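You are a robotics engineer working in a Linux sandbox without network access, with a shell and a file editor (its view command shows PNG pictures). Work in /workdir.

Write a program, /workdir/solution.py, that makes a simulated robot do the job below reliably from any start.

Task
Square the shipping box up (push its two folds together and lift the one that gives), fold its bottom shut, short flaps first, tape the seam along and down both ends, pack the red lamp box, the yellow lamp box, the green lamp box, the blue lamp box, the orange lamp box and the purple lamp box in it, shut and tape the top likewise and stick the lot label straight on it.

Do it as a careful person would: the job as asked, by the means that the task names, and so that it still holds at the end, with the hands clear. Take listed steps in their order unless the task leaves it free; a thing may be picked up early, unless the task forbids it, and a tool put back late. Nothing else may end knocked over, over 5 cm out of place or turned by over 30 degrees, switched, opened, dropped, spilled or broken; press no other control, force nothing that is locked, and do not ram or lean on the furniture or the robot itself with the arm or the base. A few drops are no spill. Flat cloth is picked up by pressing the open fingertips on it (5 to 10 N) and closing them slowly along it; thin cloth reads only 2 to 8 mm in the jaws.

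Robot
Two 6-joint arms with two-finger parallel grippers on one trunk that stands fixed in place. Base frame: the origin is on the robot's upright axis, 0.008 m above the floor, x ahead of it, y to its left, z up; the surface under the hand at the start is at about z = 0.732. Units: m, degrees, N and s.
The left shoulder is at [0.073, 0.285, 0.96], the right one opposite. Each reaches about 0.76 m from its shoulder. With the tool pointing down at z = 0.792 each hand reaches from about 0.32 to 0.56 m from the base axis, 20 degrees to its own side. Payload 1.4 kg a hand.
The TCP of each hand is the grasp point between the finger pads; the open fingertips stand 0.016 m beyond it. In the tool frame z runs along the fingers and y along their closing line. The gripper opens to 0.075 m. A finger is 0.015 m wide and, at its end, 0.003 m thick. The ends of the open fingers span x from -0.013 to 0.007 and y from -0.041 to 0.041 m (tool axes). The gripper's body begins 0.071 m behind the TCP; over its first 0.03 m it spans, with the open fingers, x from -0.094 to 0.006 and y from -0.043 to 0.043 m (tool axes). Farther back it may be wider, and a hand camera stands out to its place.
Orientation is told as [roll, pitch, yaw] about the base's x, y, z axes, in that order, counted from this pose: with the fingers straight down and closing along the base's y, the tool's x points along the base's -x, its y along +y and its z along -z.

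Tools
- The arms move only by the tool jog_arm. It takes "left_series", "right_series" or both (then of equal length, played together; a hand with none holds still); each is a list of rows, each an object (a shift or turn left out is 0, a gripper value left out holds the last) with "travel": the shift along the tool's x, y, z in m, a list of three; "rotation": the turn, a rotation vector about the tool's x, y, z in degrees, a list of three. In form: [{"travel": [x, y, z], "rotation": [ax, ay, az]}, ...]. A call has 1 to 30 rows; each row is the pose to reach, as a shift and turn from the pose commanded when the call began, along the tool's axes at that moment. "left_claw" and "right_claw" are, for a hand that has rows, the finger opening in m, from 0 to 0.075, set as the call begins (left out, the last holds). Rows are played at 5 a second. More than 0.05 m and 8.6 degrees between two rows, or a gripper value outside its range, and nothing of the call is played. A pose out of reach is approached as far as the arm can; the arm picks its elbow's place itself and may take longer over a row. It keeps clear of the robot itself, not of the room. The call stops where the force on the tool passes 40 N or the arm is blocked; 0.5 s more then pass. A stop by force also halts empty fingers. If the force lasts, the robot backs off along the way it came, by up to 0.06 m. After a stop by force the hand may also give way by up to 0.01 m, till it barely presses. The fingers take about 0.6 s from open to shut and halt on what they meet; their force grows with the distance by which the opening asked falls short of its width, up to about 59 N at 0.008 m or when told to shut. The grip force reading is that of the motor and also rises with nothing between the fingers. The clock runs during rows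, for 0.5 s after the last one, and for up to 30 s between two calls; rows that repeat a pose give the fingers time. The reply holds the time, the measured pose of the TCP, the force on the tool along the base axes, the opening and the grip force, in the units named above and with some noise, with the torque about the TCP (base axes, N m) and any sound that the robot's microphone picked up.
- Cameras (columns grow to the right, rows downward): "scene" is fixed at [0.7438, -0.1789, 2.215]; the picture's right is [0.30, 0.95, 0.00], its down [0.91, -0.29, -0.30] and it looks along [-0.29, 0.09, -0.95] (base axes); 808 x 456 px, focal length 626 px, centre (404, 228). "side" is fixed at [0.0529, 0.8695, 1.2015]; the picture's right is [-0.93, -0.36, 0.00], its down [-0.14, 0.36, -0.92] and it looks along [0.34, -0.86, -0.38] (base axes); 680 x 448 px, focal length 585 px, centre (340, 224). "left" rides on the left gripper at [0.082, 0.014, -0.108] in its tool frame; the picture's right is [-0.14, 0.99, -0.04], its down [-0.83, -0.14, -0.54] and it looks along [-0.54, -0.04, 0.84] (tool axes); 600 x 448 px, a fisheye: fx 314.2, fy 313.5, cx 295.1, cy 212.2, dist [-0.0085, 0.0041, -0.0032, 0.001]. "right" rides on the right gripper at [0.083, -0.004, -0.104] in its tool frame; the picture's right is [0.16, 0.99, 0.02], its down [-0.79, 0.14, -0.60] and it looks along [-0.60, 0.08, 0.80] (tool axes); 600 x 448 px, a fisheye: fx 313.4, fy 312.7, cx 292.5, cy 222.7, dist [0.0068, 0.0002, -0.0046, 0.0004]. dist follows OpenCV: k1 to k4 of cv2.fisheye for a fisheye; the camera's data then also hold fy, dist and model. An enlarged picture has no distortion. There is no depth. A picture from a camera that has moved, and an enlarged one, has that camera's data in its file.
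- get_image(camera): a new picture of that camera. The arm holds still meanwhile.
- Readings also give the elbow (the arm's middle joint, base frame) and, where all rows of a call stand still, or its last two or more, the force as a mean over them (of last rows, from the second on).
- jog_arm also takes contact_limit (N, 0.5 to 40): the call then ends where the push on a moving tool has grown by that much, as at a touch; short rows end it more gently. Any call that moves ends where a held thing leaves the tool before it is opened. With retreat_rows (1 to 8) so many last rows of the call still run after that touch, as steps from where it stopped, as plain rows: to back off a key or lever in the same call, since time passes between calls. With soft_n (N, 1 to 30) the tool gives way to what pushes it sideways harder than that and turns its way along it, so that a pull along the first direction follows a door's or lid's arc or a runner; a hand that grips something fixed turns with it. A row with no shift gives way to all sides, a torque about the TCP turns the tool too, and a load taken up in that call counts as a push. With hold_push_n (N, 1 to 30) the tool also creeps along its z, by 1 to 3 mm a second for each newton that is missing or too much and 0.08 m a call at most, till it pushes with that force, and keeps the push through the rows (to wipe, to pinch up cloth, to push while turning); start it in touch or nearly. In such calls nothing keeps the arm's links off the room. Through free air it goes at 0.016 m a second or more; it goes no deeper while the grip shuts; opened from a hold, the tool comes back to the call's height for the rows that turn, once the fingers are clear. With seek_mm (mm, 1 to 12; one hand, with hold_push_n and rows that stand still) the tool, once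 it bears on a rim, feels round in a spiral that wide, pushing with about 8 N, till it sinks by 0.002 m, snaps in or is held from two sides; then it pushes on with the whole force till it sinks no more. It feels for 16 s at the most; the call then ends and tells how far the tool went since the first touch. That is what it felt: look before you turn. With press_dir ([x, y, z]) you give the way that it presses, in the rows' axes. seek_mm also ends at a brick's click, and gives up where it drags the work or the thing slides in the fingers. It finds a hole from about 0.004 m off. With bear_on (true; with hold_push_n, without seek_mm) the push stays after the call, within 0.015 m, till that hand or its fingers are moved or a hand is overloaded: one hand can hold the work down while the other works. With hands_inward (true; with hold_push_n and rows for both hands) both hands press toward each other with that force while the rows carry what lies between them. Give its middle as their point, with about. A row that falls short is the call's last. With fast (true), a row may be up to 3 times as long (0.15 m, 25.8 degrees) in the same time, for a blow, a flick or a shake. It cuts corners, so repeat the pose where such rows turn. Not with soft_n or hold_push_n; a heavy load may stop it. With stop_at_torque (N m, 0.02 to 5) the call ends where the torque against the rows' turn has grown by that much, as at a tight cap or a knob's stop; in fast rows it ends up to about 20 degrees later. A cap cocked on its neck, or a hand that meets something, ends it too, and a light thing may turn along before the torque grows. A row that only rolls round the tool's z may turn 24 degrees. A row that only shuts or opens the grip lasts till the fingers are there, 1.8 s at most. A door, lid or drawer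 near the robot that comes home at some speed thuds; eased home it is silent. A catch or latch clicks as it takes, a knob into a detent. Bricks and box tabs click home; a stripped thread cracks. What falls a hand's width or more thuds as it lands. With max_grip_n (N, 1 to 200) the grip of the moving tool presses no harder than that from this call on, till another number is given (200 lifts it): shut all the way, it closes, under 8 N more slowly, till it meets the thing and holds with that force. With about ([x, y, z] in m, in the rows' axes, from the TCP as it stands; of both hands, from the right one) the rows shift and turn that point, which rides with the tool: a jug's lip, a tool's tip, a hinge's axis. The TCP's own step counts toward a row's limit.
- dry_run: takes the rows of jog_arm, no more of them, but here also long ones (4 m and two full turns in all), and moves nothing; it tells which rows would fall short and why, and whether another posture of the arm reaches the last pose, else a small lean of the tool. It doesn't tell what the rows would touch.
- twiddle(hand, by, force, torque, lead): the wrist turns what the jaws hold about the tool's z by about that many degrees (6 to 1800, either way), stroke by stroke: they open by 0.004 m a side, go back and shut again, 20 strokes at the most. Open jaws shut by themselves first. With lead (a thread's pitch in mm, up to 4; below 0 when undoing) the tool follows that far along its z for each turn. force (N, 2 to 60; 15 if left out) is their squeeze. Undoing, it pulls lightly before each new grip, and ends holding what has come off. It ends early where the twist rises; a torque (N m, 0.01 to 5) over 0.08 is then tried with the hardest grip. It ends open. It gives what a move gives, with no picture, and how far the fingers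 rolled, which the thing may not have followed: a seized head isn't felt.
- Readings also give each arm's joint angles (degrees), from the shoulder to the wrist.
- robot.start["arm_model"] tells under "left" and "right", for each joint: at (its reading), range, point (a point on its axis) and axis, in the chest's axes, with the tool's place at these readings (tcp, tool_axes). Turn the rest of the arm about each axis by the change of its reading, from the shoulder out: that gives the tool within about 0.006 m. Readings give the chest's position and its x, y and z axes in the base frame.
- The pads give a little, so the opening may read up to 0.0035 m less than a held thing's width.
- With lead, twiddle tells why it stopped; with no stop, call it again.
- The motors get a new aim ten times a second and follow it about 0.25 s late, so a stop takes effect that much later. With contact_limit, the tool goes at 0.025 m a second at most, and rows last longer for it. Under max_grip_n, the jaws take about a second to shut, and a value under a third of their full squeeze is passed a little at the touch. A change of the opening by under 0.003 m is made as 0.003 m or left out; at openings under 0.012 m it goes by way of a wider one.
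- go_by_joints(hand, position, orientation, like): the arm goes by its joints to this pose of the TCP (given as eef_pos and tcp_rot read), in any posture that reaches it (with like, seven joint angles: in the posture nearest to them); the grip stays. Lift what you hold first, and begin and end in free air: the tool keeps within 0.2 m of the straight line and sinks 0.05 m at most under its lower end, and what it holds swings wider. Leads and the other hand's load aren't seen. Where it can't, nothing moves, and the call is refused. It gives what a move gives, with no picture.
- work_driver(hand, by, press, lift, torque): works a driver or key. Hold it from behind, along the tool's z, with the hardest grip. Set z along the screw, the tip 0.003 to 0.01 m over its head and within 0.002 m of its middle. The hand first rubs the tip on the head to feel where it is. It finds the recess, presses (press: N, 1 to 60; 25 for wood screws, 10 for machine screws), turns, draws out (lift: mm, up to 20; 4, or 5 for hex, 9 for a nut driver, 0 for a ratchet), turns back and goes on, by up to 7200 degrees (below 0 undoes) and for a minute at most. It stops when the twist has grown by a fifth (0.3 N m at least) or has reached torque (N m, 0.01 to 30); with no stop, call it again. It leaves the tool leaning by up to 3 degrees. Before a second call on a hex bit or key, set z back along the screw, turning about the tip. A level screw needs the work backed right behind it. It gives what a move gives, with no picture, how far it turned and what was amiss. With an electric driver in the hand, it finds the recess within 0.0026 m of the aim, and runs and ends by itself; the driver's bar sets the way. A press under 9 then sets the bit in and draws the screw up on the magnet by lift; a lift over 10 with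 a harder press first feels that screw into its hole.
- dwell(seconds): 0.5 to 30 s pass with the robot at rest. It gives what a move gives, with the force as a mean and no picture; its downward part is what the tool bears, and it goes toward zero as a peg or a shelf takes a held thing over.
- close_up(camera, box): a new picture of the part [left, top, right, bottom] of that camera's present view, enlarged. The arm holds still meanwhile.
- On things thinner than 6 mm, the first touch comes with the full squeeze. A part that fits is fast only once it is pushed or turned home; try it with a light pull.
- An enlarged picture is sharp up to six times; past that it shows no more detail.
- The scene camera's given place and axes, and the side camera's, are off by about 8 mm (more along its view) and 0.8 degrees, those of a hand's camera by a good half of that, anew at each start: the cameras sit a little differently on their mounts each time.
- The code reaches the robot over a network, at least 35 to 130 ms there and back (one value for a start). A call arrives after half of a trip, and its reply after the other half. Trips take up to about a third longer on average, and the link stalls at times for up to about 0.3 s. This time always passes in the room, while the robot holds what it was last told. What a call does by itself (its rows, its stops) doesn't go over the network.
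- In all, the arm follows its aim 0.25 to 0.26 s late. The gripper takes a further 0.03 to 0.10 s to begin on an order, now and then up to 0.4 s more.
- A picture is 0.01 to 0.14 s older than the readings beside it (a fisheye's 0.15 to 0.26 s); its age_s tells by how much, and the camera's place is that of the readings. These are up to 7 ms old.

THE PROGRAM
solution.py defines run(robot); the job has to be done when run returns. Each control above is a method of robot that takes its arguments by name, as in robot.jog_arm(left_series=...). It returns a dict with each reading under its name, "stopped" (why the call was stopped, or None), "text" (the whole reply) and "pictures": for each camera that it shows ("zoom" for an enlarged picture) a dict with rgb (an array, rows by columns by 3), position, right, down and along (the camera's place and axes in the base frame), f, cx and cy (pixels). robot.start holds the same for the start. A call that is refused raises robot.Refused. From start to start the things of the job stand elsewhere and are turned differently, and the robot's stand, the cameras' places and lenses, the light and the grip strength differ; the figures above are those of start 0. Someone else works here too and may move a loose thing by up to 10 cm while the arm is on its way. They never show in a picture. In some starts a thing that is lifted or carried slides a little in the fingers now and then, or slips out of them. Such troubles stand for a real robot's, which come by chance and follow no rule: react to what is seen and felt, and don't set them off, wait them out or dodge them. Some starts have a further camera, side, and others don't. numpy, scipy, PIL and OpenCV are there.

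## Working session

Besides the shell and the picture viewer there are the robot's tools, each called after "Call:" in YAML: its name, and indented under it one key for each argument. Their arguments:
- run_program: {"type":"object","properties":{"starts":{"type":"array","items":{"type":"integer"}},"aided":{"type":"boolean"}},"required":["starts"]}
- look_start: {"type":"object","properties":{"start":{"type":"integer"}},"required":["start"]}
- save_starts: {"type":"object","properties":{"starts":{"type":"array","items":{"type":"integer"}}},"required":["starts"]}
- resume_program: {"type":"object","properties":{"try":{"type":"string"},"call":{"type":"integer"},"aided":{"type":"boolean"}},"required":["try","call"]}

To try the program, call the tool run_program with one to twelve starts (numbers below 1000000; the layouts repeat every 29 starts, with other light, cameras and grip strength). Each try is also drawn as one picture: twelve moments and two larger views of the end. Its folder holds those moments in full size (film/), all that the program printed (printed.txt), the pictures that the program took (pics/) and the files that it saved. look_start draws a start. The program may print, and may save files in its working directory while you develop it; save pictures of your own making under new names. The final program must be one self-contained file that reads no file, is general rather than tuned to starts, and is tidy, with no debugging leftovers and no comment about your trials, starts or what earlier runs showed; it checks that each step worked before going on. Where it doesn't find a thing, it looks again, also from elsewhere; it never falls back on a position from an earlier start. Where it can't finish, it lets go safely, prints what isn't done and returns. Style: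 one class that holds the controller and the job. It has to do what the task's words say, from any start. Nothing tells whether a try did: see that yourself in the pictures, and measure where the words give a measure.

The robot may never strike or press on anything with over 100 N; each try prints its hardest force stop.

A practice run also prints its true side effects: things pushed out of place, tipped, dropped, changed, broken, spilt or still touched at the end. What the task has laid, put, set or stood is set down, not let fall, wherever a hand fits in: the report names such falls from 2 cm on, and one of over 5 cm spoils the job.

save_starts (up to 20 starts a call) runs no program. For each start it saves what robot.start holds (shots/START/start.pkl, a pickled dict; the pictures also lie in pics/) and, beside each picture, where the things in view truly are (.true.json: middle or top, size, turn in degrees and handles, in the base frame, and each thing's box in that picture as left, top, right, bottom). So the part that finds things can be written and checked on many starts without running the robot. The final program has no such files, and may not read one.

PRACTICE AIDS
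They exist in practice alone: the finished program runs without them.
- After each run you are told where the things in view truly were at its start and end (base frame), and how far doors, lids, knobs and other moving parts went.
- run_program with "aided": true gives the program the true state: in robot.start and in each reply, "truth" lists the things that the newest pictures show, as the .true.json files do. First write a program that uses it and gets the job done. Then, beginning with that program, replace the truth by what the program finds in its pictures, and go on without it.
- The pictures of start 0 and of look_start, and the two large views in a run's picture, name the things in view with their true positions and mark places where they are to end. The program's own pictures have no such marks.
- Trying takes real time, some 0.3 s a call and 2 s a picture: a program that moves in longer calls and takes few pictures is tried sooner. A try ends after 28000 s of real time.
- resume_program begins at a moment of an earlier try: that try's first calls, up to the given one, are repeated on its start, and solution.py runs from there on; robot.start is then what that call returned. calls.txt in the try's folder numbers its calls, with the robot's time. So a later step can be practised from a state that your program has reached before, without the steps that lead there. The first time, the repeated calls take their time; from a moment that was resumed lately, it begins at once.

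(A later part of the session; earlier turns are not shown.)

```bash
cd /workdir && cat src/40_survey.py src/50_gun.py src/90_job.py src/99_end.py
```

```text
    # ------------------------------------------------------------------ finding the things

    def learn_card_colour(self, view):
        pixels = self.project(view, self.patch(vec(0.48, 0, self.table), 0.26, 0.36))
        rgb = self.sample(self.smooth(view), pixels)[self.sample(self.unhidden(view), pixels) > 0.5]
        tint = self.tint(rgb)
        warm = (tint[:, 0] > tint[:, 2] + 0.02) & (tint[:, 1] > tint[:, 2] + 0.015) & (tint[:, 2] > 0.2)
        self.card = dict.fromkeys(self.lenses, np.median(rgb[warm & (rgb[:, 0] > 0.6 * np.percentile(rgb[:, 0], 90))], 0))

    def spot_carton(self, view, guess, reach):
        """The place of the lying carton. A guess with a fourth number is of one that has been opened by that angle."""
        def shape(place):
            return [corners(block) for block in self.lying_carton(*place)]
        flat = len(guess) == 3
        likeness = self.likeness(view, self.card[view.camera], 0.028, 0.4) if flat else self.shaded_card(view)
        place, score = self.search(view, likeness, shape, guess, reach, guess[2] + np.arange(-51, 52, 3))
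        place, met = self.fit([view], [likeness], self.flat_faces if flat else shape, place, (0.02, 0.02, 5, 20)[:len(guess)])
        return place if score > 0.4 and met > 0.5 else None

    def spot_box(self, view, guess, reach):
        def shape(place):
            return [corners(block) for block in self.standing_box(place)]
        likeness = self.shaded_card(view)
        place, met = self.fit([view], [likeness], shape, guess, (0.01, 0.01, 4, 4))
        if met < 0.6 and reach:
            place, _ = self.search(view, likeness, shape, guess, reach, guess[2] + np.arange(-48, 49, 4))
            place, met = self.fit([view], [likeness], shape, place, (0.01, 0.01, 4, 4))
        P("   box", place, round(met, 2))
        return place if met > 0.5 else None

    def spot_gun(self, view, guess, reach):
        def shape(place):
            return self.gun_faces(*self.lying_gun(place))
        likeness = self.only_hue(view, "blue")
        place, score = self.search(view, likeness, shape, guess, reach, np.arange(-180, 180, 6))
        place, met = self.fit([view], [likeness], shape, place, (0.01, 0.01, 10), (8, 4))
        return place if score > 0.5 and met > 0.5 else None

    def spot_label(self, view, guess, reach):
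        def shape(place):
            return [corners(self.label_block(place))]
        size = np.ptp(self.project(view, shape(guess)[0]), axis=0).mean()
        likeness = self.likeness(view, self.card[view.camera] * PAPER, 0.03, 0.45)
        likeness = cv2.morphologyEx(likeness, cv2.MORPH_CLOSE, np.ones((2 * int(size / 14) + 1,) * 2))
        place, score = self.search(view, likeness, shape, guess, reach, np.arange(-180, 0, 6))
        place, met = self.fit([view], [likeness], shape, place, (0.01, 0.01, 10, 0.001), (8, 4))
        return place if score > 0.5 and met > 0.55 else None

    def spot_lamp(self, name, view, guess, reach):
        """The place of a lamp box by its upper face, which glare may make pale."""
        def top(place):
            return [corners(self.lamp_block(place))[slice(4) if place[5] else slice(1, 8, 2)]]
        size = min(150, np.ptp(self.project(view, top(vec(*guess[:5], 0))[0]), axis=0).mean())
        kernel, light = np.ones((2 * int(size / 12) + 1,) * 2), self.smooth(view).max(-1)
        for palest in (0.33, 0.2):
            likeness = self.hue_likeness(view, name, palest)
            place, score = self.search(view, cv2.morphologyEx(likeness, cv2.MORPH_CLOSE, kernel), top, guess, reach,
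                                       np.arange(0, 90 + guess[5], 10), LAMP_SIDE if guess[5] else LAMP_HEIGHT)
            middle = self.project(view, self.patch(top(place)[0].mean(0), 0.015, 0.015, 0.002))
            lit = np.clip(20 * (light / (1 + np.percentile(self.sample(light, middle), 35)) - 0.8), -1, likeness)
            place, met = self.fit([view], [cv2.morphologyEx(np.float32(lit), cv2.MORPH_CLOSE, kernel)], top, place,
                                  (0.01, 0.01, 20, 0.001, 0.0003, 0), (int(size / 8) + 3, 4))
            if score > 0.55 and met > 0.55:
                return place
        return None

    def looks(self, hand, area, near):
        """Views of an area: as things stand, with the arm out of the way, and from its hand."""
        if near:
            yield self.look(hand)
        yield self.look("scene", area)
        self.stand_back(hand, area)
        yield self.look("scene", area)
        for middle in area[[12, 6, 8, 18, 16]]:
            for q in self.viewpoints(hand, middle + (area - area.mean(0)) / 4, 2, 0.35):
                self.travel(hand, self.pose_at(hand, q))
                yield self.look(hand)

    def locate(self, name, hand, guess=None, reach=0.13, near=False):
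        """Finds a thing that lies within reach of where it was last seen, or of a guess."""
        spot, size = {"carton": (self.spot_carton, 0.2), "box": (self.spot_box, 0.12), "gun": (self.spot_gun, 0.08),
                      "label": (self.spot_label, 0.04)}.get(name, (partial(self.spot_lamp, name), 0.02))
        guess = self.places[name] if guess is None else guess
        area = self.patch(vec(*guess[:2], self.table + 0.05), reach + size, reach + size, (reach + size) / 2)
        for view in self.looks(hand, area.reshape(-1, 3), near):
            place = spot(view, guess, reach)
            if place is not None:
                return self.note(name, place)
        raise RuntimeError(f"the {title(name)} isn't to be seen")

    def follow_box(self):
        """Keeps track of the box while a hand holds it."""
        place = self.places["box"]
        area = self.patch(vec(*place[:2], self.table + 0.1), 0.2, 0.2, 0.2).reshape(-1, 3)
        seen = self.spot_box(self.look("scene", area), place, 0.07)
        self.note("box", place if seen is None else seen)

    def approach(self, name, aims_at, claw=0, near=False):
        """Brings hands to the aims for a thing's place, and looks again till the thing is still in that place."""
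        for _ in range(5):
            goals = aims_at(self.places[name])
            for hand, goal in goals.items():
                self.travel(hand, goal, claw)
            new = aims_at(self.locate(name, hand, near=near))
            if all(alike(goals[hand], new[hand]) for hand in goals):
                for hand in goals:
                    if not alike(self.pose(hand), new[hand]):
                        self.travel(hand, new[hand], claw)
                return self.places[name]
        raise RuntimeError(f"the {title(name)} doesn't stay in its place")

    def things_moved(self):
        """Looks over the lamp boxes that stand on the table, and tells whether one has been moved."""
        view, moved = self.look("scene", self.patch(vec(0.48, -0.3, self.table), 0.25, 0.35, 0.05).reshape(-1, 3)), False
        for name in HUES.keys() & self.obstacles.keys():
            place = self.spot_lamp(name, view, self.places[name], 0.12)
            if place is not None and np.linalg.norm((place - self.places[name])[:2]) > 0.012:
                moved = True
                self.note(name, place)
        return moved

    def note(self, name, place):
        """Keeps a thing's place in mind, also as an obstacle."""
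        self.places[name] = place
        if name == "carton":
            self.obstacles[name] = self.lying_carton(*place)
        elif name == "box":
            self.obstacles[name] = self.standing_box(place)
        elif name == "gun":
            self.obstacles[name] = self.gun_blocks(*self.lying_gun(place))
        elif name == "label":
            self.obstacles.update(label=[self.label_block(place)], feeder=[self.feeder_block(place)])
        else:
            self.obstacles[name] = [self.lamp_block(place)]
        return place

    def map_table(self, views):
        """Maps the table's top and what stands on it besides the things of the job."""
        def distances(mask):
            return MAP_CELL * cv2.distanceTransform(np.uint8(~mask), cv2.DIST_L2, 5)

        def wide_parts(mask, *size):
            return cv2.morphologyEx(np.uint8(mask), cv2.MORPH_OPEN, np.ones(size)) > 0

        grid = self.patch(vec(*(MAP_CORNER + (0.6, 1)), self.table), 0.6, 1, MAP_CELL)
        bare, covered = np.zeros((2,) + grid.shape[:2], bool)
        for view in views:
            pixels = self.project(view, grid)
            hue, saturation, value, table = self.hues(view)
            things = self.outline(view, [corners(block._replace(half=block.half + 0.015))
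                                         for name in (*self.places, "feeder") for block in self.obstacles[name]])[0]
            seen = self.unhidden(view)
            bare |= self.sample(seen * (np.abs(hue - table) < 12) * (saturation > 0.35) * (value > 0.06), pixels) > 0.5
            covered |= self.sample(seen * (1 - things), pixels) > 0.5
        rim = cv2.convexHull(np.int32(np.argwhere(wide_parts(bare & (grid[..., 0] > 0.2), 5, 5))[:, ::-1]))
        top = cv2.fillConvexPoly(np.zeros(bare.shape, np.uint8), rim, 1) > 0
        low = wide_parts(top & covered & ~bare, 3, 3)
        tall = wide_parts(low | (~top & (grid[..., 0] > 0.7)), 11, 45)
        self.inland, self.clutter = distances(~top), [(distances(low), FEEDER[2]), (distances(tall), 0.27)]
        R = spin(-wrap(cv2.minAreaRect(rim)[2], 90) * Z)
        wall = (grid[top] @ R[:, 1]).min() - 0.04
        self.obstacles["room"] = [Block((wall - 0.5) * R[:, 1] + Z, R, vec(2, 0.5, 1))]
        self.obstacles["table"] = [Block(vec(0.8, 0, self.table - 0.5), np.eye(3), vec(0.6, 1, 0.5))]

    def survey(self):
        """Finds everything that the job needs."""
        for hand in HANDS:
            self.stand_back(hand)
        self.learn_card_colour(self.look("scene"))
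        self.calibrate()
        self.locate("gun", "left", vec(0.46, 0.33, 0), 0.26)
        self.locate("label", "left", vec(0.46, 0.48, 0, FEEDER[2]), 0.24)
        for name in HUES:
            self.locate(name, "right", vec(0.5, -0.34, 0, LAMP_SIDE, LAMP_HEIGHT, 0), 0.3)
        self.map_table([self.look("scene")])
        for hand in HANDS:
            self.feel_table(hand)

    # ------------------------------------------------------------------ taking things up and setting them down

    def choose(self, score, bounds, rounds=15, crowd=8):
        """The numbers within these bounds that score best."""
        return differential_evolution(lambda numbers: -score(numbers), bounds, strategy="randtobest1bin", maxiter=rounds, tol=1e-3,
                                      popsize=crowd, seed=self.random, polish=False).x

    def take(self, name, hand, best_hold, claw, force, width):
        """Takes a thing up, after a last look from close by. A hold is the hand's pose in the thing's frame."""
        for _ in range(3):
            place = self.approach(name, lambda place: {hand: self.grasp(name, place, best_hold(), 0.08)}, claw, True)
            hold = best_hold()
            self.move({hand: [self.grasp(name, place, hold, up) for up in (0.05, 0)]})
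            self.grip(hand, 0, force)
            if abs(self.opening(hand) - width) < 0.007:
                self.bear(name, hand, hold)
                self.move({hand: [self.grasp(name, place, hold, 0.04)]})
                return hold
            self.grip(hand, claw)
            self.move({hand: [self.grasp(name, place, hold, 0.08)]})
        raise RuntimeError(f"the {hand} hand gets no hold of the {title(name)}")

    def grasp(self, name, place, hold, up=0):
        """The aim of a hand that has this hold on a thing at a place on the table, or above it."""
        p, R = self.lying_gun(place) if name == "gun" else self.lamp_block(place)[:2]
        return aim(p + R @ hold.p + up * Z, R @ hold.R)

    def bear(self, name, hand, hold):
        """From now on the thing moves with the hand, and so do its centre of weight and its working point."""
        weight, points = (GUN_WEIGHT, vec(GUN_CENTRE, ROLLER)) if name == "gun" else (LAMP_WEIGHT, vec(ZERO, ZERO))
        p, R = self.grasp(name, self.places[name], hold)[:2]
        balls = wire(self.obstacles.pop(name))
        balls[:, :3] = (balls[:, :3] - p) @ R
        centre, point = (points - hold.p) @ hold.R
        self.arms[hand].load = SimpleNamespace(name=name, weight=weight, centre=centre, point=point, balls=balls, hold=hold)

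    @staticmethod
    def slid(faces, slide):
        """Points of the held gun after a shift and a turn about the finger pads."""
        return [(face + TIP * Z) @ spin(slide[3:]).T - TIP * Z + slide[:3] for face in faces]

    def seat(self, view, spreads):
        """How far the left hand's camera sees the gun slid in the fingers."""
        load, (p, R, _, _) = self.arms["left"].load, self.pose_at("left", view.q)
        likeness = cv2.morphologyEx(self.only_hue(view, "blue"), cv2.MORPH_CLOSE, np.ones((9, 9)))
        slide, met = self.fit([view], [likeness], lambda slide: [p + face @ R.T for face in self.slid(load.faces, slide)],
                              load.slide, spreads, (48, 24, 12, 5))
        P("   seat", slide, round(met, 2)) if spreads[0] < .01 else 0
        return slide if met > 0.4 else load.slide

    def present_hold(self):
        """The hold on the gun, which may have slid in the fingers."""
        load = self.arms["left"].load
        load.slide = self.seat(self.look("left"), (0.003, 0.0005, 0.0003, 0.5, 5, 1.5)) * (1, 0, 1, 0, 1, 0)
        R = load.first_hold.R @ spin(-load.slide[3:])
        load.hold = aim(load.first_hold.p - R @ self.slid([ZERO], load.slide)[0], R)
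        return load.hold

    def release(self, hand, claw):
        """Lets go of a thing that has been lowered onto something. It tells how much too high the hand stands."""
        arm = self.arms[hand]
        miss = (self.pose(hand).p - arm.goal.p)[2]
        arm.load, arm.goal = None, shifted(arm.goal, max(0, miss - 0.003) * Z)
        self.move({hand: [arm.goal]})
        self.grip(hand, claw)
        return miss

    def set_down(self, hand, place, claw):
        """Lowers what a hand bears till it stands at a place on the table, and lets go."""
        load = self.arms[hand].load
        self.travel(hand, self.grasp(load.name, place, load.hold, 0.04))
        hold = self.present_hold() if load.name == "gun" else load.hold
        self.move({hand: [self.grasp(load.name, place, hold, up) for up in (0.012, 0.008, 0.004, -0.001)]}, 0.01)
        self.note(load.name, place)
        self.release(hand, claw)
        self.move({hand: [self.grasp(load.name, place, hold, 0.08)]})

    @staticmethod
    def gun_holds(for_taping):
        """Poses of the hand on the handle, in the gun's frame. For taping, its camera is on the roller's side."""
        axes = [spin(-lean * Y) @ frame(-Z, -Y if for_taping else Y) for lean in (27, 22, 32, 17, 38, 12, 44)]
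        return [aim(vec(-0.0265, 0, -0.004) + TIP * R[:, 2], R) for R in axes]

    def gun_ease(self, place, hold):
        return self.ease("left", [self.grasp("gun", place, hold, up) for up in (0, 0.08)], ("gun", "arm"), 0.05)

    def take_gun(self, hold):
        """Takes the gun up, and notes how the hand's camera sees it sit in the fingers."""
        self.take("gun", "left", lambda: hold, 0.05, 200, 0.021)
        load, view = self.arms["left"].load, self.look("left")
        load.faces, load.first_hold, load.slide = self.gun_faces(-hold.p @ hold.R, hold.R.T), hold, np.zeros(6)
        for _ in range(3):
            load.faces = self.slid(load.faces, self.seat(view, (0.01, 0.005, 0.01, 3, 5, 3)))

    def shift_gun(self, place):
        self.take_gun(max(self.gun_holds(False),
                          key=lambda hold: min(self.gun_ease(end, hold) for end in (self.places["gun"], place))))
        self.set_down("left", place, 0.05)

    def parking_place(self, needed=None):
        """A place beside the work where the gun can be taken with the hold needed, or for taping if that can be had."""
        def place_of(numbers):
            radius, azimuth, turn = numbers
            return vec(*(self.arms["left"].base + radius * mix(azimuth, X, Y))[:2], azimuth + turn)

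        def score(numbers):
            place = place_of(numbers)
            p, R = self.lying_gun(place)
            balls = wire(self.gun_blocks(p, R))
            footing = self.on_map(self.inland, p + vec(ZERO, HUB, ROLLER) @ R.T) - (0.01, 0.06, 0.02)
            free = min(1, footing.min() / 0.01, self.gap(balls, ("gun", "table")) / 0.01 - 1)
            aside = 4 * min(0.55, balls[:, 1].min() - lamps) - 0.3 * np.linalg.norm(place[:2] - self.places["gun"][:2])
            if free < 0:
                return free + aside - 9
            plain = max(min(self.gun_ease(place, hold), start) for hold, start in holds)
            taping = self.gun_ease(place, needed or self.gun_holds(True)[1])
            return free + aside + (min(plain, taping) if needed else plain + 0.2 * max(taping, -1))

        lamps = max(self.places[name][1] for name in HUES)
        holds = [(hold, self.gun_ease(self.places["gun"], hold)) for hold in self.gun_holds(False)]
        turns = [(-107, -62), (62, 107)] + [(-40, 40)] * (not needed)
        return place_of(max((self.choose(score, [(0.3, 0.6), azimuths, turn], 12, 8)
                             for azimuths in ((-15, 20), (20, 55)) for turn in turns), key=score))

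    # ------------------------------------------------------------------ the job

    def steps(self):
        return [("find the things", self.survey),
                ("lay the tape gun ready", lambda: self.shift_gun(self.parking_place())),
                ("square the box up", self.square_up),
                ("stand it on its head", self.stand_up),
                ("fold its bottom shut", self.shut_flaps),
                ("tape its bottom", self.tape),
                ("turn it over", self.turn_over),
                *((f"pack the {title(name)}", partial(self.pack, name, slot)) for name, slot in zip(HUES, SLOTS)),
                ("slide it back", lambda: self.slide_box(self.work_place())),
                ("fold its top shut", self.shut_flaps),
                ("tape its top", self.tape)]


def run(robot):
    BoxPacker(robot).run()
```

```bash
cd /workdir && cat src/60_flaps.py src/65_tape.py
```

```text
    # ------------------------------------------------------------------ shutting the flaps

    def on_box(self, goal, place=None):
        """An aim that is given from the middle of the box's rim, in the base frame."""
        place = self.places["box"] if place is None else place
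        R = spin(place[2] * Z)
        return Aim(vec(*place[:2], self.table + self.rim) + R @ goal.p, *(R @ part for part in goal[1:]))

    def work(self, ways, step=0.01, turn=6):
        """Like move, for aims on the box."""
        self.move({hand: [self.on_box(goal) for goal in way] for hand, way in ways.items()}, step, turn)

    def fold(self, ways, flaps, highest=0.008, step=0.01):
        """Like work, to fold the flaps to these angles. It tells whether the first hand got down and the box stayed."""
        hand, before = next(iter(ways)), self.places["box"]
        self.work(ways, step, 4)
        self.flaps = flaps
        self.follow_box()
        miss, moved = self.pose(hand).p - self.arms[hand].goal.p, (self.places["box"] - before)[:2]
        P("   miss", hand, (1000 * miss @ spin(self.places["box"][2] * Z)).round())
        self.short(str(flaps))
        return -0.014 < miss[2] < highest and np.linalg.norm(moved) < 1.7 * highest

    @staticmethod
    def slant(flap, slope, skew):
        """Tool axes with the side of the shut fingers sloping down over a flap, and skewed along its crease."""
        under = -mix(slope, Z, flap.outward)
        R = frame(mix(FINGER_TAPER, mix(skew, mix(slope, flap.outward, -Z), flap.along), under), under)
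        return R if R[:, 0] @ flap.along < 0 else R @ spin(180 * Z)

    def on_edge(self, flap, angle, force, up=0):
        """A sloping finger that presses straight down on a flap's edge folds it without pushing the box away."""
        edge = flap.crease + FLAP * mix(angle, Z, -flap.outward) + up * Z
        tip = edge + 0.027 * mix(flap.slope, flap.outward, -Z) + 0.003 * mix(flap.slope, Z, flap.outward)
        return aim(tip, self.slant(flap, flap.slope, flap.skew), -force * mix(10 * (angle < 48), Z, flap.outward), edge)

    def on_face(self, flap, angle, force, slope, skew, up=0):
        tip = flap.crease + 0.054 * mix(angle, Z, -flap.outward) + (BOARD + up) * Z
        return aim(tip, self.slant(flap, slope, skew), -force * Z)

    @staticmethod
    def bar(lean, force, along=0.02, up=0.002, swing=0):
        """The right fingertips on the back flap. As they lean over, the fingers lie across the front flap too."""
        R, point = spin(-swing * (Y + Z)) @ frame(mix(lean, -Z, Y), -X), vec(along, 0.022, up)
        return aim(point - 0.005 * R[:, 0], R, -force * Z, point)

    def flap_strokes(self):
        """The ways of the hands that shut the flaps."""
        def short(flap):
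            steps = (0, 0, 0.04), (0, 0, 0.005), (4, 8), (14, 11.5), (29, 9), (44, 7), (60, 5.5)
            return ([self.on_edge(flap, *step) for step in steps]
                    + [self.on_face(flap, angle, 5, slope, 16) for angle, slope in ((78, 45), (92, 60), (over, 68))])

        def off_short(flap):
            return [self.on_face(flap, *step) for step in ((75, 2, 68, 16), (55, 0, 65, 25), (45, 0, 60, 30, 0.01), (45, 0, 50, 35, 0.06))]

        def wing(angle, tilt, force=0, at=0, off=ZERO):
            R = spin(6 * Z) @ spin(27 * X) @ frame(mix(tilt, -Z, -X), Y)
            point = left.crease + 0.062 * mix(angle, Z, X) + vec(0, (28 - tilt) / 2500, 0.003) + off
            return aim(point + 0.008 * R[:, 0], R, -force * Z, vec(at, *point[1:]))

        right, left = Flap(vec(0.112, 0, -BOARD), X, Y, 25, 32), Flap(vec(-0.112, 0, -BOARD), -X, Y, 25, 32)
        back, front = Flap(vec(-0.068, 0.077, 0), Y, X, 20, 55), Flap(vec(-0.068, -0.077, 0), -Y, X, 25, 55)
        long = (0, 0, 0.04), (0, 0, 0.005), (5, 10), (15, 15), (30, 13), (47, 11)
        over = 108 if self.rim == ON_FLAPS else 100
        return SimpleNamespace(
            short={"left": short(right), "right": short(left)}, off_short={"left": off_short(right), "right": off_short(left)},
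            both=[wing(55, 30, off=0.05 * Z), wing(55, 25, off=0.005 * Z), wing(60, 25, 2, -0.05), wing(80, 25, 3.5, -0.05),
                  wing(90, 28, 4.5, -0.035), wing(92, 34, 5.5, -0.015), wing(92, 39, 6.3, -0.008)],
            off_both=[wing(88, 41, off=vec(*off)) for off in (ZERO, (0.012, -0.012, 0.03), (0.08, -0.035, 0.1))],
            back=[self.on_edge(back, *step) for step in long],
            back_on=[self.on_edge(back, angle, 12) for angle in (50, 55, 62)],
            back_down=[self.on_edge(back, 72, 11), self.on_face(back, 85, 9, 35, 52), self.on_face(back, 92, 9, 48, 48)],
            off_back=[self.on_face(back, 90, 0, 48, 48), self.on_face(back, 80, 0, 45, 50, 0.02), self.on_edge(back, 20, 0, 0.05)],
            hold=[self.bar(38, 0, 0.04, 0.1), self.bar(29, 0, up=0.04), self.bar(25, 0, up=0.004), self.bar(25, 11)],
            front=[self.on_edge(front, *step) for step in (*long, (65, 10))]
            + [self.on_face(front, 80, 9, 42, 52), self.on_face(front, 92, 9, 55, 48)],
            bar=[self.bar(lean, 11) for lean in (35, 50, 65, 80)],
            off_front=[self.on_face(front, angle, 0, 55, 48, up) for angle, up in ((90, 0), (80, 0.02), (80, 0.1))])

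    def crease_short_flap(self, hand, strokes):
        """Folds the short flap that lies across from a hand in so far that it springs only part way back."""
        self.approach("box", lambda place: {hand: self.on_box(strokes.short[hand][0], place)})
        folded = self.fold({hand: strokes.short[hand]}, (0, 56, 0, 56 * (hand == "right")))
        self.work({hand: strokes.off_short[hand]}, 0.015)
        return folded

    def hold_short_flaps(self, strokes):
        """Lays the side of the right hand across both short flaps."""
        self.approach("box", lambda place: {"right": self.on_box(strokes.both[0], place)})
        if self.fold({"right": strokes.both}, (0, 90, 0, 90)):
            return True
        self.work({"right": strokes.both[2::-1]})
        self.flaps = 0, 56, 0, 56
        return False

    def shut_flaps(self):
        """Folds the short flaps in and the long ones over them. The right hand stays on to hold these down."""
        strokes = self.flap_strokes()
        self.expect(any(self.crease_short_flap("left", strokes) for _ in range(3)), "the right flap doesn't fold")
        self.stand_back("left")
        self.expect(any(self.crease_short_flap("right", strokes) for _ in range(3)), "the left flap doesn't fold")
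        self.expect(any(self.hold_short_flaps(strokes) for _ in range(3)), "the short flaps don't stay down")
        self.travel("left", self.on_box(strokes.back[0]), 0)
        self.expect(self.fold({"left": strokes.back}, (0, 90, 40, 90), 0.02), "the back flap doesn't fold")
        self.work({"left": strokes.back_on, "right": strokes.off_both}, 0.015)
        self.expect(self.fold({"left": strokes.back_down}, (0, 90, 90, 90), 0.014, 0.008), "the back flap doesn't go down")
        self.travel("right", self.on_box(strokes.hold[0]), 0.02)
        self.work({"right": strokes.hold}, 0.012)
        self.work({"left": strokes.off_back}, 0.015)
        self.follow_box()
        self.travel("left", self.on_box(strokes.front[0]))
        self.expect(self.fold({"left": strokes.front}, (90, 90, 90, 90), 0.014), "the front flap doesn't fold")
        self.work({"right": strokes.bar}, 0.015)
        self.work({"left": strokes.off_front, "right": [self.bar(80, 17)] * 3}, 0.015)

    # ------------------------------------------------------------------ taping

    def tape_strokes(self, hold):
        """The ways of the gun's roller: up the right wall, along the seam, down the left wall, and away to cut."""
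        def roller(along, up, lean, force=ZERO, across=0):
            R, point = frame(-Y, mix(lean, X, Z)), vec(along, across, up)
            return aim(point + R @ (hold.p - ROLLER), R @ hold.R, force, point)

        def astride(out, up, force=ZERO):
            inward = mix(45, -Z, -X)
            return aim(vec(LENGTH / 2 + BOARD + out, 0, up) + 0.015 * inward, frame(mix(28, inward, Y), X - Z) @ spin(180 * Z), force)

        def lifted(lean, *off):
            return shifted(self.bar(lean, 0, 0.01, 0.016, 16), vec(*off))

        held, steeper = self.bar(80, 19, swing=13), 6 * (self.rim == ON_BOTTOM)
        return SimpleNamespace(
            across=[roller(-0.2, 0.07, 35), roller(0.15, 0.07, 32), roller(0.15, 0, 22)],
            start=[roller(0.145, -0.03, 14), roller(0.14, -0.048, 14), roller(0.126, -0.048, 14)],
            up=[roller(0.126, up, 14, -7.5 * X) for up in (-0.048, -0.052, -0.008)],
            onto=[roller(0.127, 0.004, 15), roller(0.118, 0.027, 16), roller(0.092, 0.025, 11), roller(0.09, 0.013, 10)],
            press=[roller(0.09, 0.013, 10, -10 * Z)],
            along=[roller(along, 0.013, lean, -8 * Z) for along, lean in ((0.08, 18), (0.06, 22), (0.02, 28), (-0.09, 28))]
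            + [roller(-0.09, 0.013, 42, -8 * Z)],
            over=[roller(-0.1, 0.013, 45, -7 * Z), roller(-0.106, 0.016, 48), roller(-0.131, 0.014, 50),
                  roller(-0.131, -0.028, 52)],
            down=[roller(-0.126, up, 52, 7.5 * X) for up in (-0.028, -0.017, -0.055)],
            off=[roller(-0.126, -0.055, 52), roller(-0.145, -0.055, 45), roller(-0.16, -0.055, 25)],
            cut=[roller(along, -0.06, 40, across=0.03) for along in (-0.18, -0.2, -0.22, -0.24)],
            hold=[held], back_top=[held._replace(force=held.force + 5 * X)] * 3,
            give_way=[self.bar(82, 0, swing=16), lifted(84, 0, 0, 0), lifted(84 - steeper, -0.01, -0.115, 0),
                      lifted(84 - 2 * steeper, 0.017, -0.124, -0.04)],
            hold_end=[astride(0.025, 0.03), astride(-0.001, 0.004), astride(-0.001, 0, -X - 10 * Z)],
            back_end=[astride(-0.001, 0, -7 * X - 12 * Z)] * 3)

    def taping_ease(self, place, hold):
        """Like ease, for the left hand's reach to both ends and for its distance from the right arm."""
        strokes = self.tape_strokes(hold)
        aims = [self.on_box(goal, place) for goal in (strokes.start[1], *strokes.up[1:], *strokes.press, strokes.down[-1])]
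        room = min(self.room("left", goal) for goal in aims[1:])
        if room < -6:
            return room
        holder = self.balls("right", self.command("right", self.on_box(strokes.hold[0], place)), 0.02)
        q = [self.posture("left", goal)[0] for goal in aims[:4]]
        balls = self.balls("left", np.array([angles + self.give("left", angles, goal) for angles, goal in zip(q, aims)]), 0.02, False)
        return min(1, (room + 2) / 12, (ball_gap(balls, holder).min() - 0.02) / 0.012)

    def work_place(self):
        """Where the box can best be shut and taped."""
        def score(numbers):
            place = vec(*numbers, 90)
            lane = rod(*(self.on_box(aim(vec(along, 0, -0.06), DOWN), place).p for along in (-0.25, 0.16)), 0.03)
            free = min(1, self.gap(wire(self.standing_box(place)[::3]), apart) / 0.03, self.on_map(self.inland, place) / 0.02 - 4,
                       self.gap(lane, (*apart, "gun")) / 0.005)
            rooms = vec(*(self.room(hand, self.on_box(goal, place)) for hand, goal in hardest))
            taping = min(max(self.taping_ease(place + share * drift, hold) for hold in self.gun_holds(True)) for share in (0.3, 1))
            return 2 * free + np.minimum(rooms / 8, 1).sum() + taping - np.abs(numbers - (0.42, 0.04, -70)) @ (2, 2, 0.005)

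        strokes, apart, drift = self.flap_strokes(), ("carton", "box", "table"), vec(0, -0.016, 7, 0)
        hardest = [("right", goal) for goal in (strokes.short["right"][-1], *strokes.both[2::4], strokes.hold[-1])]
        hardest += [("left", goal) for goal in (*strokes.short["left"][2::6], strokes.front[3])]
        return vec(*self.choose(score, [(0.41, 0.5), (-0.05, 0.14), (-88, -60)], 10, 6), 90)

    def unroll(self, ways, least, trouble):
        """Like work, while listening for the tape that comes off the roll."""
        before = self.heard.count("rip")
        self.work(ways, 0.006)
        P("   rips", self.heard.count("rip") - before, (1000 * self.roller_miss()).round())
        self.expect(self.heard.count("rip") - before >= least, trouble)

    def roller_miss(self):
        """How far the roller stands from its aim, along the box's axes."""
        arm, pose = self.arms["left"], self.pose("left")
        return (pose.p - arm.goal.p + (pose.R - arm.goal.R) @ arm.load.point) @ spin(self.places["box"][2] * Z)

    def roll_on_wall(self, ways):
        """Presses the roller on while the right hand backs the box, and rolls it along the wall where that is felt to be."""
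        def eased(index, share):
            goals = {hand: way[index] for hand, way in ways.items()}
            return {"left": [Aim(*goals["left"][:2], share * goals["left"].force, share * goals["left"].moment)],
                    "right": [goals["right"]._replace(force=goals["right"].force * (share, 1, 1))]}

        for share in (0.3, 0.65, 1):
            self.work(eased(0, share))
            P("   press", (1000 * self.roller_miss()).round(), (1000 * (self.pose("right").p - self.arms["right"].goal.p) @ spin(self.places["box"][2] * Z)).round(), self.heard.count("rip"))
        felt = self.roller_miss()[0] * mix(self.places["box"][2], X, Y)
        self.note("box", self.places["box"] + (*felt, 0))
        self.unroll(ways, 1, "the tape doesn't stick on the end")
        for share in (0.5, 0):
            self.work(eased(-1, share))

    def tape(self):
        """Tapes the seam and both ends while the right hand holds the box."""
        def ease(hold):
            return 3 * self.taping_ease(self.places["box"], hold) + max(0, self.gun_ease(self.places["gun"], hold))

        self.stand_back("left")
        self.follow_box()
        hold = max(self.gun_holds(True), key=ease)
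        if self.gun_ease(self.places["gun"], hold) < 0.5:
            self.shift_gun(self.parking_place(hold))
        strokes = self.tape_strokes(hold)
        self.work({"right": strokes.hold})
        self.follow_box()
        self.take_gun(hold)
        self.travel("left", self.on_box(strokes.across[0]))
        self.work({"left": strokes.across}, 0.03)
        strokes = self.tape_strokes(self.present_hold())
        self.work({"left": strokes.start})
        self.roll_on_wall({"left": strokes.up, "right": strokes.back_top})
        self.work({"left": strokes.onto})
        self.unroll({"left": strokes.press}, 0, "")
        self.expect(self.roller_miss()[2] > -0.012, "the roller doesn't get onto the box")
        self.work({"right": strokes.give_way}, 0.015)
        self.unroll({"left": strokes.along}, 4, "the tape doesn't stick on the seam")
        self.follow_box()
        self.travel("right", self.on_box(strokes.hold_end[0]), 0.035)
        self.look("right")
        self.work({"right": strokes.hold_end})
        self.unroll({"left": strokes.over}, 0, "")
        self.peek("over")
        self.roll_on_wall({"left": strokes.down, "right": strokes.back_end})
        self.peek("far wall")
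        self.work({"left": strokes.off})
        cuts = self.heard.count("snap")
        for goal in strokes.cut:
            if self.heard.count("snap") == cuts:
                self.work({"left": [goal]})
        self.expect(self.heard.count("snap") > cuts, "the tape isn't cut")
        self.work({"right": strokes.hold_end[::-1]})
        self.stand_back("right")
        self.set_down("left", self.places["gun"], 0.05)
        self.peek("taped")
```

```bash
cd /workdir && cat tools/harness.py tools/dev.py tools/go.py tools/out.sh; cat dev/d9.py
```

```text
# ======================================================================= dev harness
import pickle, base64, zlib, traceback, time
np.set_printoptions(precision=4, suppress=True, linewidth=190)
_out = open('out.txt', 'w')
def P(*a): print(*a, file=_out, flush=True)
def _pack(o):
    if isinstance(o, Aim): return ('__Aim', tuple(o))
    if isinstance(o, Block): return ('__Block', tuple(o))
    if isinstance(o, SimpleNamespace): return ('__NS', _pack(vars(o)))
    if isinstance(o, dict): return {k: _pack(v) for k, v in o.items()}
    if isinstance(o, (list, tuple)): return type(o)(_pack(v) for v in o)
    return o
def _unpack(o):
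    if isinstance(o, tuple) and len(o) == 2 and isinstance(o[0], str) and o[0].startswith('__'):
        return Aim(*o[1]) if o[0] == '__Aim' else Block(*o[1]) if o[0] == '__Block' else SimpleNamespace(**_unpack(o[1]))
    if isinstance(o, dict): return {k: _unpack(v) for k, v in o.items()}
    if isinstance(o, (list, tuple)): return type(o)(_unpack(v) for v in o)
    return o
class Halt(BaseException): pass
class Dev(BoxPacker):
    def __init__(s, robot, state=None):
        s.views = []; s.states = {}; s.truth = {t['name']: t for t in robot.start.get('truth', [])}; s.fresh = {}; s.n = 0
        if state: s.__dict__.update(_unpack(state)); s.robot = robot
        else: BoxPacker.__init__(s, robot)
        for k in HUES:
            if k in s.places and len(s.places[k]) == 5: s.places[k] = np.r_[s.places[k], 0]
        for l in s.lenses.values():
            if 'shape' in l: l['rgb'] = np.zeros(l['shape'], np.uint8)
    def state(s):
        d = {k: v for k, v in vars(s).items() if k not in ('robot', 'views', 'states') and not callable(v)}
        d['reply'] = {k: v for k, v in s.reply.items() if k not in ('pictures', 'truth')}
        d['lenses'] = {c: dict({k: v for k, v in l.items() if k != 'rgb'}, shape=l['rgb'].shape) for c, l in s.lenses.items()}
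        return zlib.compress(pickle.dumps(_pack(d)))
    def note(s, k, p): return BoxPacker.note(s, k, np.r_[p, 0] if k in HUES and len(p) == 5 else p)
    def mark(s, tag=''):
        s.states[s.n] = s.state()
        if tag: P(f'== [{s.n}] t={s.reply.get("clock")} {tag}'); s.states[tag] = s.n
    def call(s, tool, **k):
        s.n += 1
        try: r = BoxPacker.call(s, tool, **k)
        except s.robot.Refused as e: P(f'[{s.n}] REFUSED', tool, str(e)[:150]); raise
        if 'truth' in r: s.fresh = {t['name']: t for t in r['truth']}; s.truth.update(s.fresh)
        for l in r['text'].split('\n'):
            if any(w in l for w in ('stopped', 'out of reach', 'leant')) or ('heard' in l and l.strip('heard: rip,')): P(f'[{s.n}] !!', l[:170])
        return r
    def look(s, *a, **k):
        v = BoxPacker.look(s, *a, **k); v.n = s.n
        s.views.append(_pack(SimpleNamespace(**{k: x for k, x in vars(v).items() if k != 'rgb'}, truth=s.fresh))); s.mark()
        return v
    def command(s, hand, goal):
        q = BoxPacker.command(s, hand, goal); r = s.room(hand, goal)
        if r < getattr(s, 'worst', (0,))[0]: s.worst = (round(r, 1), hand, s.posture(hand, goal)[0].round())
        return q
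    def move(s, *a, **k):
        s.worst = (0,); BoxPacker.move(s, *a, **k); s.mark()
        if s.worst[0] < -2: P(f'[{s.n}] reach', *s.worst)
    def travel(s, *a, **k):
        s.worst = (0,); BoxPacker.travel(s, *a, **k); s.mark()
        if s.worst[0] < -2: P(f'[{s.n}] reach (travel)', *s.worst)
    def short(s, tag=''):
        t = s.fresh; b = t.get('shipping box', {})
        P(f'  [{s.n}] {tag} T:', b.get('centre'), b.get('yaw'), b.get('tilt'), 'in', t.get('shipping box inside', {}).get('top'), 'th', [v['now'] for k, v in t.items() if 'wall' in k][:2],
          ' '.join(k[13] + k.split()[3][0] + '=' + str(int(v['now'])) for k, v in sorted(t.items()) if 'flap' in k))
    def peek(s, tag='', at=None, size=0.16, camera='side'):
        at = vec(0.44, 0.03, 0.85) if at is None else at
        s.look(camera if camera in s.lenses else 'scene', corners(Block(at, np.eye(3), np.full(3, size)))); s.short(tag)
    def dump(s): pickle.dump(dict(views=s.views, states=s.states), open('log.pkl', 'wb'))
def run(robot):
    s = Dev(robot, STATE and pickle.loads(zlib.decompress(base64.b64decode(STATE))))
    try: main(s)
    except BaseException: P('ABORT', traceback.format_exc()[-900:])
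    s.mark('end'); s.dump()
"""dev.py script [runprefix call|tag]: builds solution.py = src + harness + dev/script.py"""
import sys,glob,pickle,base64,os; sys.path[:0]=['/workdir/tools']; import build
def text(script,state=None):
    return build.source()+open('/workdir/tools/harness.py').read()+f'STATE={state and base64.b64encode(state)!r}\n'+(open('/workdir/tools/logs.py').read() if os.path.exists('/workdir/tools/logs.py') else '')+open(f'/workdir/dev/{script}.py').read()
def getstate(run,key):
    d=glob.glob(f'/workdir/runs/{run}')+glob.glob(f'/workdir/runs/{run}*'); S=pickle.load(open(d[0]+'/log.pkl','rb'))['states']; n=int(key) if str(key).isdigit() else S[key]
    return d[0],n,S[n]
if __name__=='__main__':
    st=None
    if len(sys.argv)>2: d,n,st=getstate(*sys.argv[2:4]); print(d,n)
    open('/workdir/solution.py','w').write(text(sys.argv[1],st))
"""go.py UNTIL [run key]: dev build that does the job's steps up to UNTIL"""
import sys; import dev
st=None
if len(sys.argv)>2: d,n,st=dev.getstate(*sys.argv[2:4]); print(d,n)
open('/workdir/solution.py','w').write(dev.text('d4',st)+f'\nUNTIL={sys.argv[1]}\n')
#!/bin/bash
# out.sh [run prefix] : compact log of the last run(s)
cd /workdir; p=${1:-$(ls runs | tail -1 | cut -c1-3)}
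for r in runs/$p*; do echo "## $r"; grep -v '^  File\|^    [ ~^a-z]\|done:\|reach (travel)' $r/out.txt | sed 's/ T: [^)]*\] -\?[0-9.]* / /; s/  */ /g' | cut -c1-${2:-150}; done
def main(s):
    s.stand_back('left')
    s.look('scene',corners(Block(vec(.74,.08,.83),np.eye(3),vec(.07,.12,.05))))
    L=s.label_block(s.places['label'])
    s.look('side',corners(L._replace(half=L.half+.01)))
    for q in s.viewpoints('left',corners(L),2,.15,.7*mix(20,-L.R[:,1],Z)):
        s.travel('left',s.pose_at('left',q)); s.look('left',corners(L._replace(half=L.half+.02)))
```

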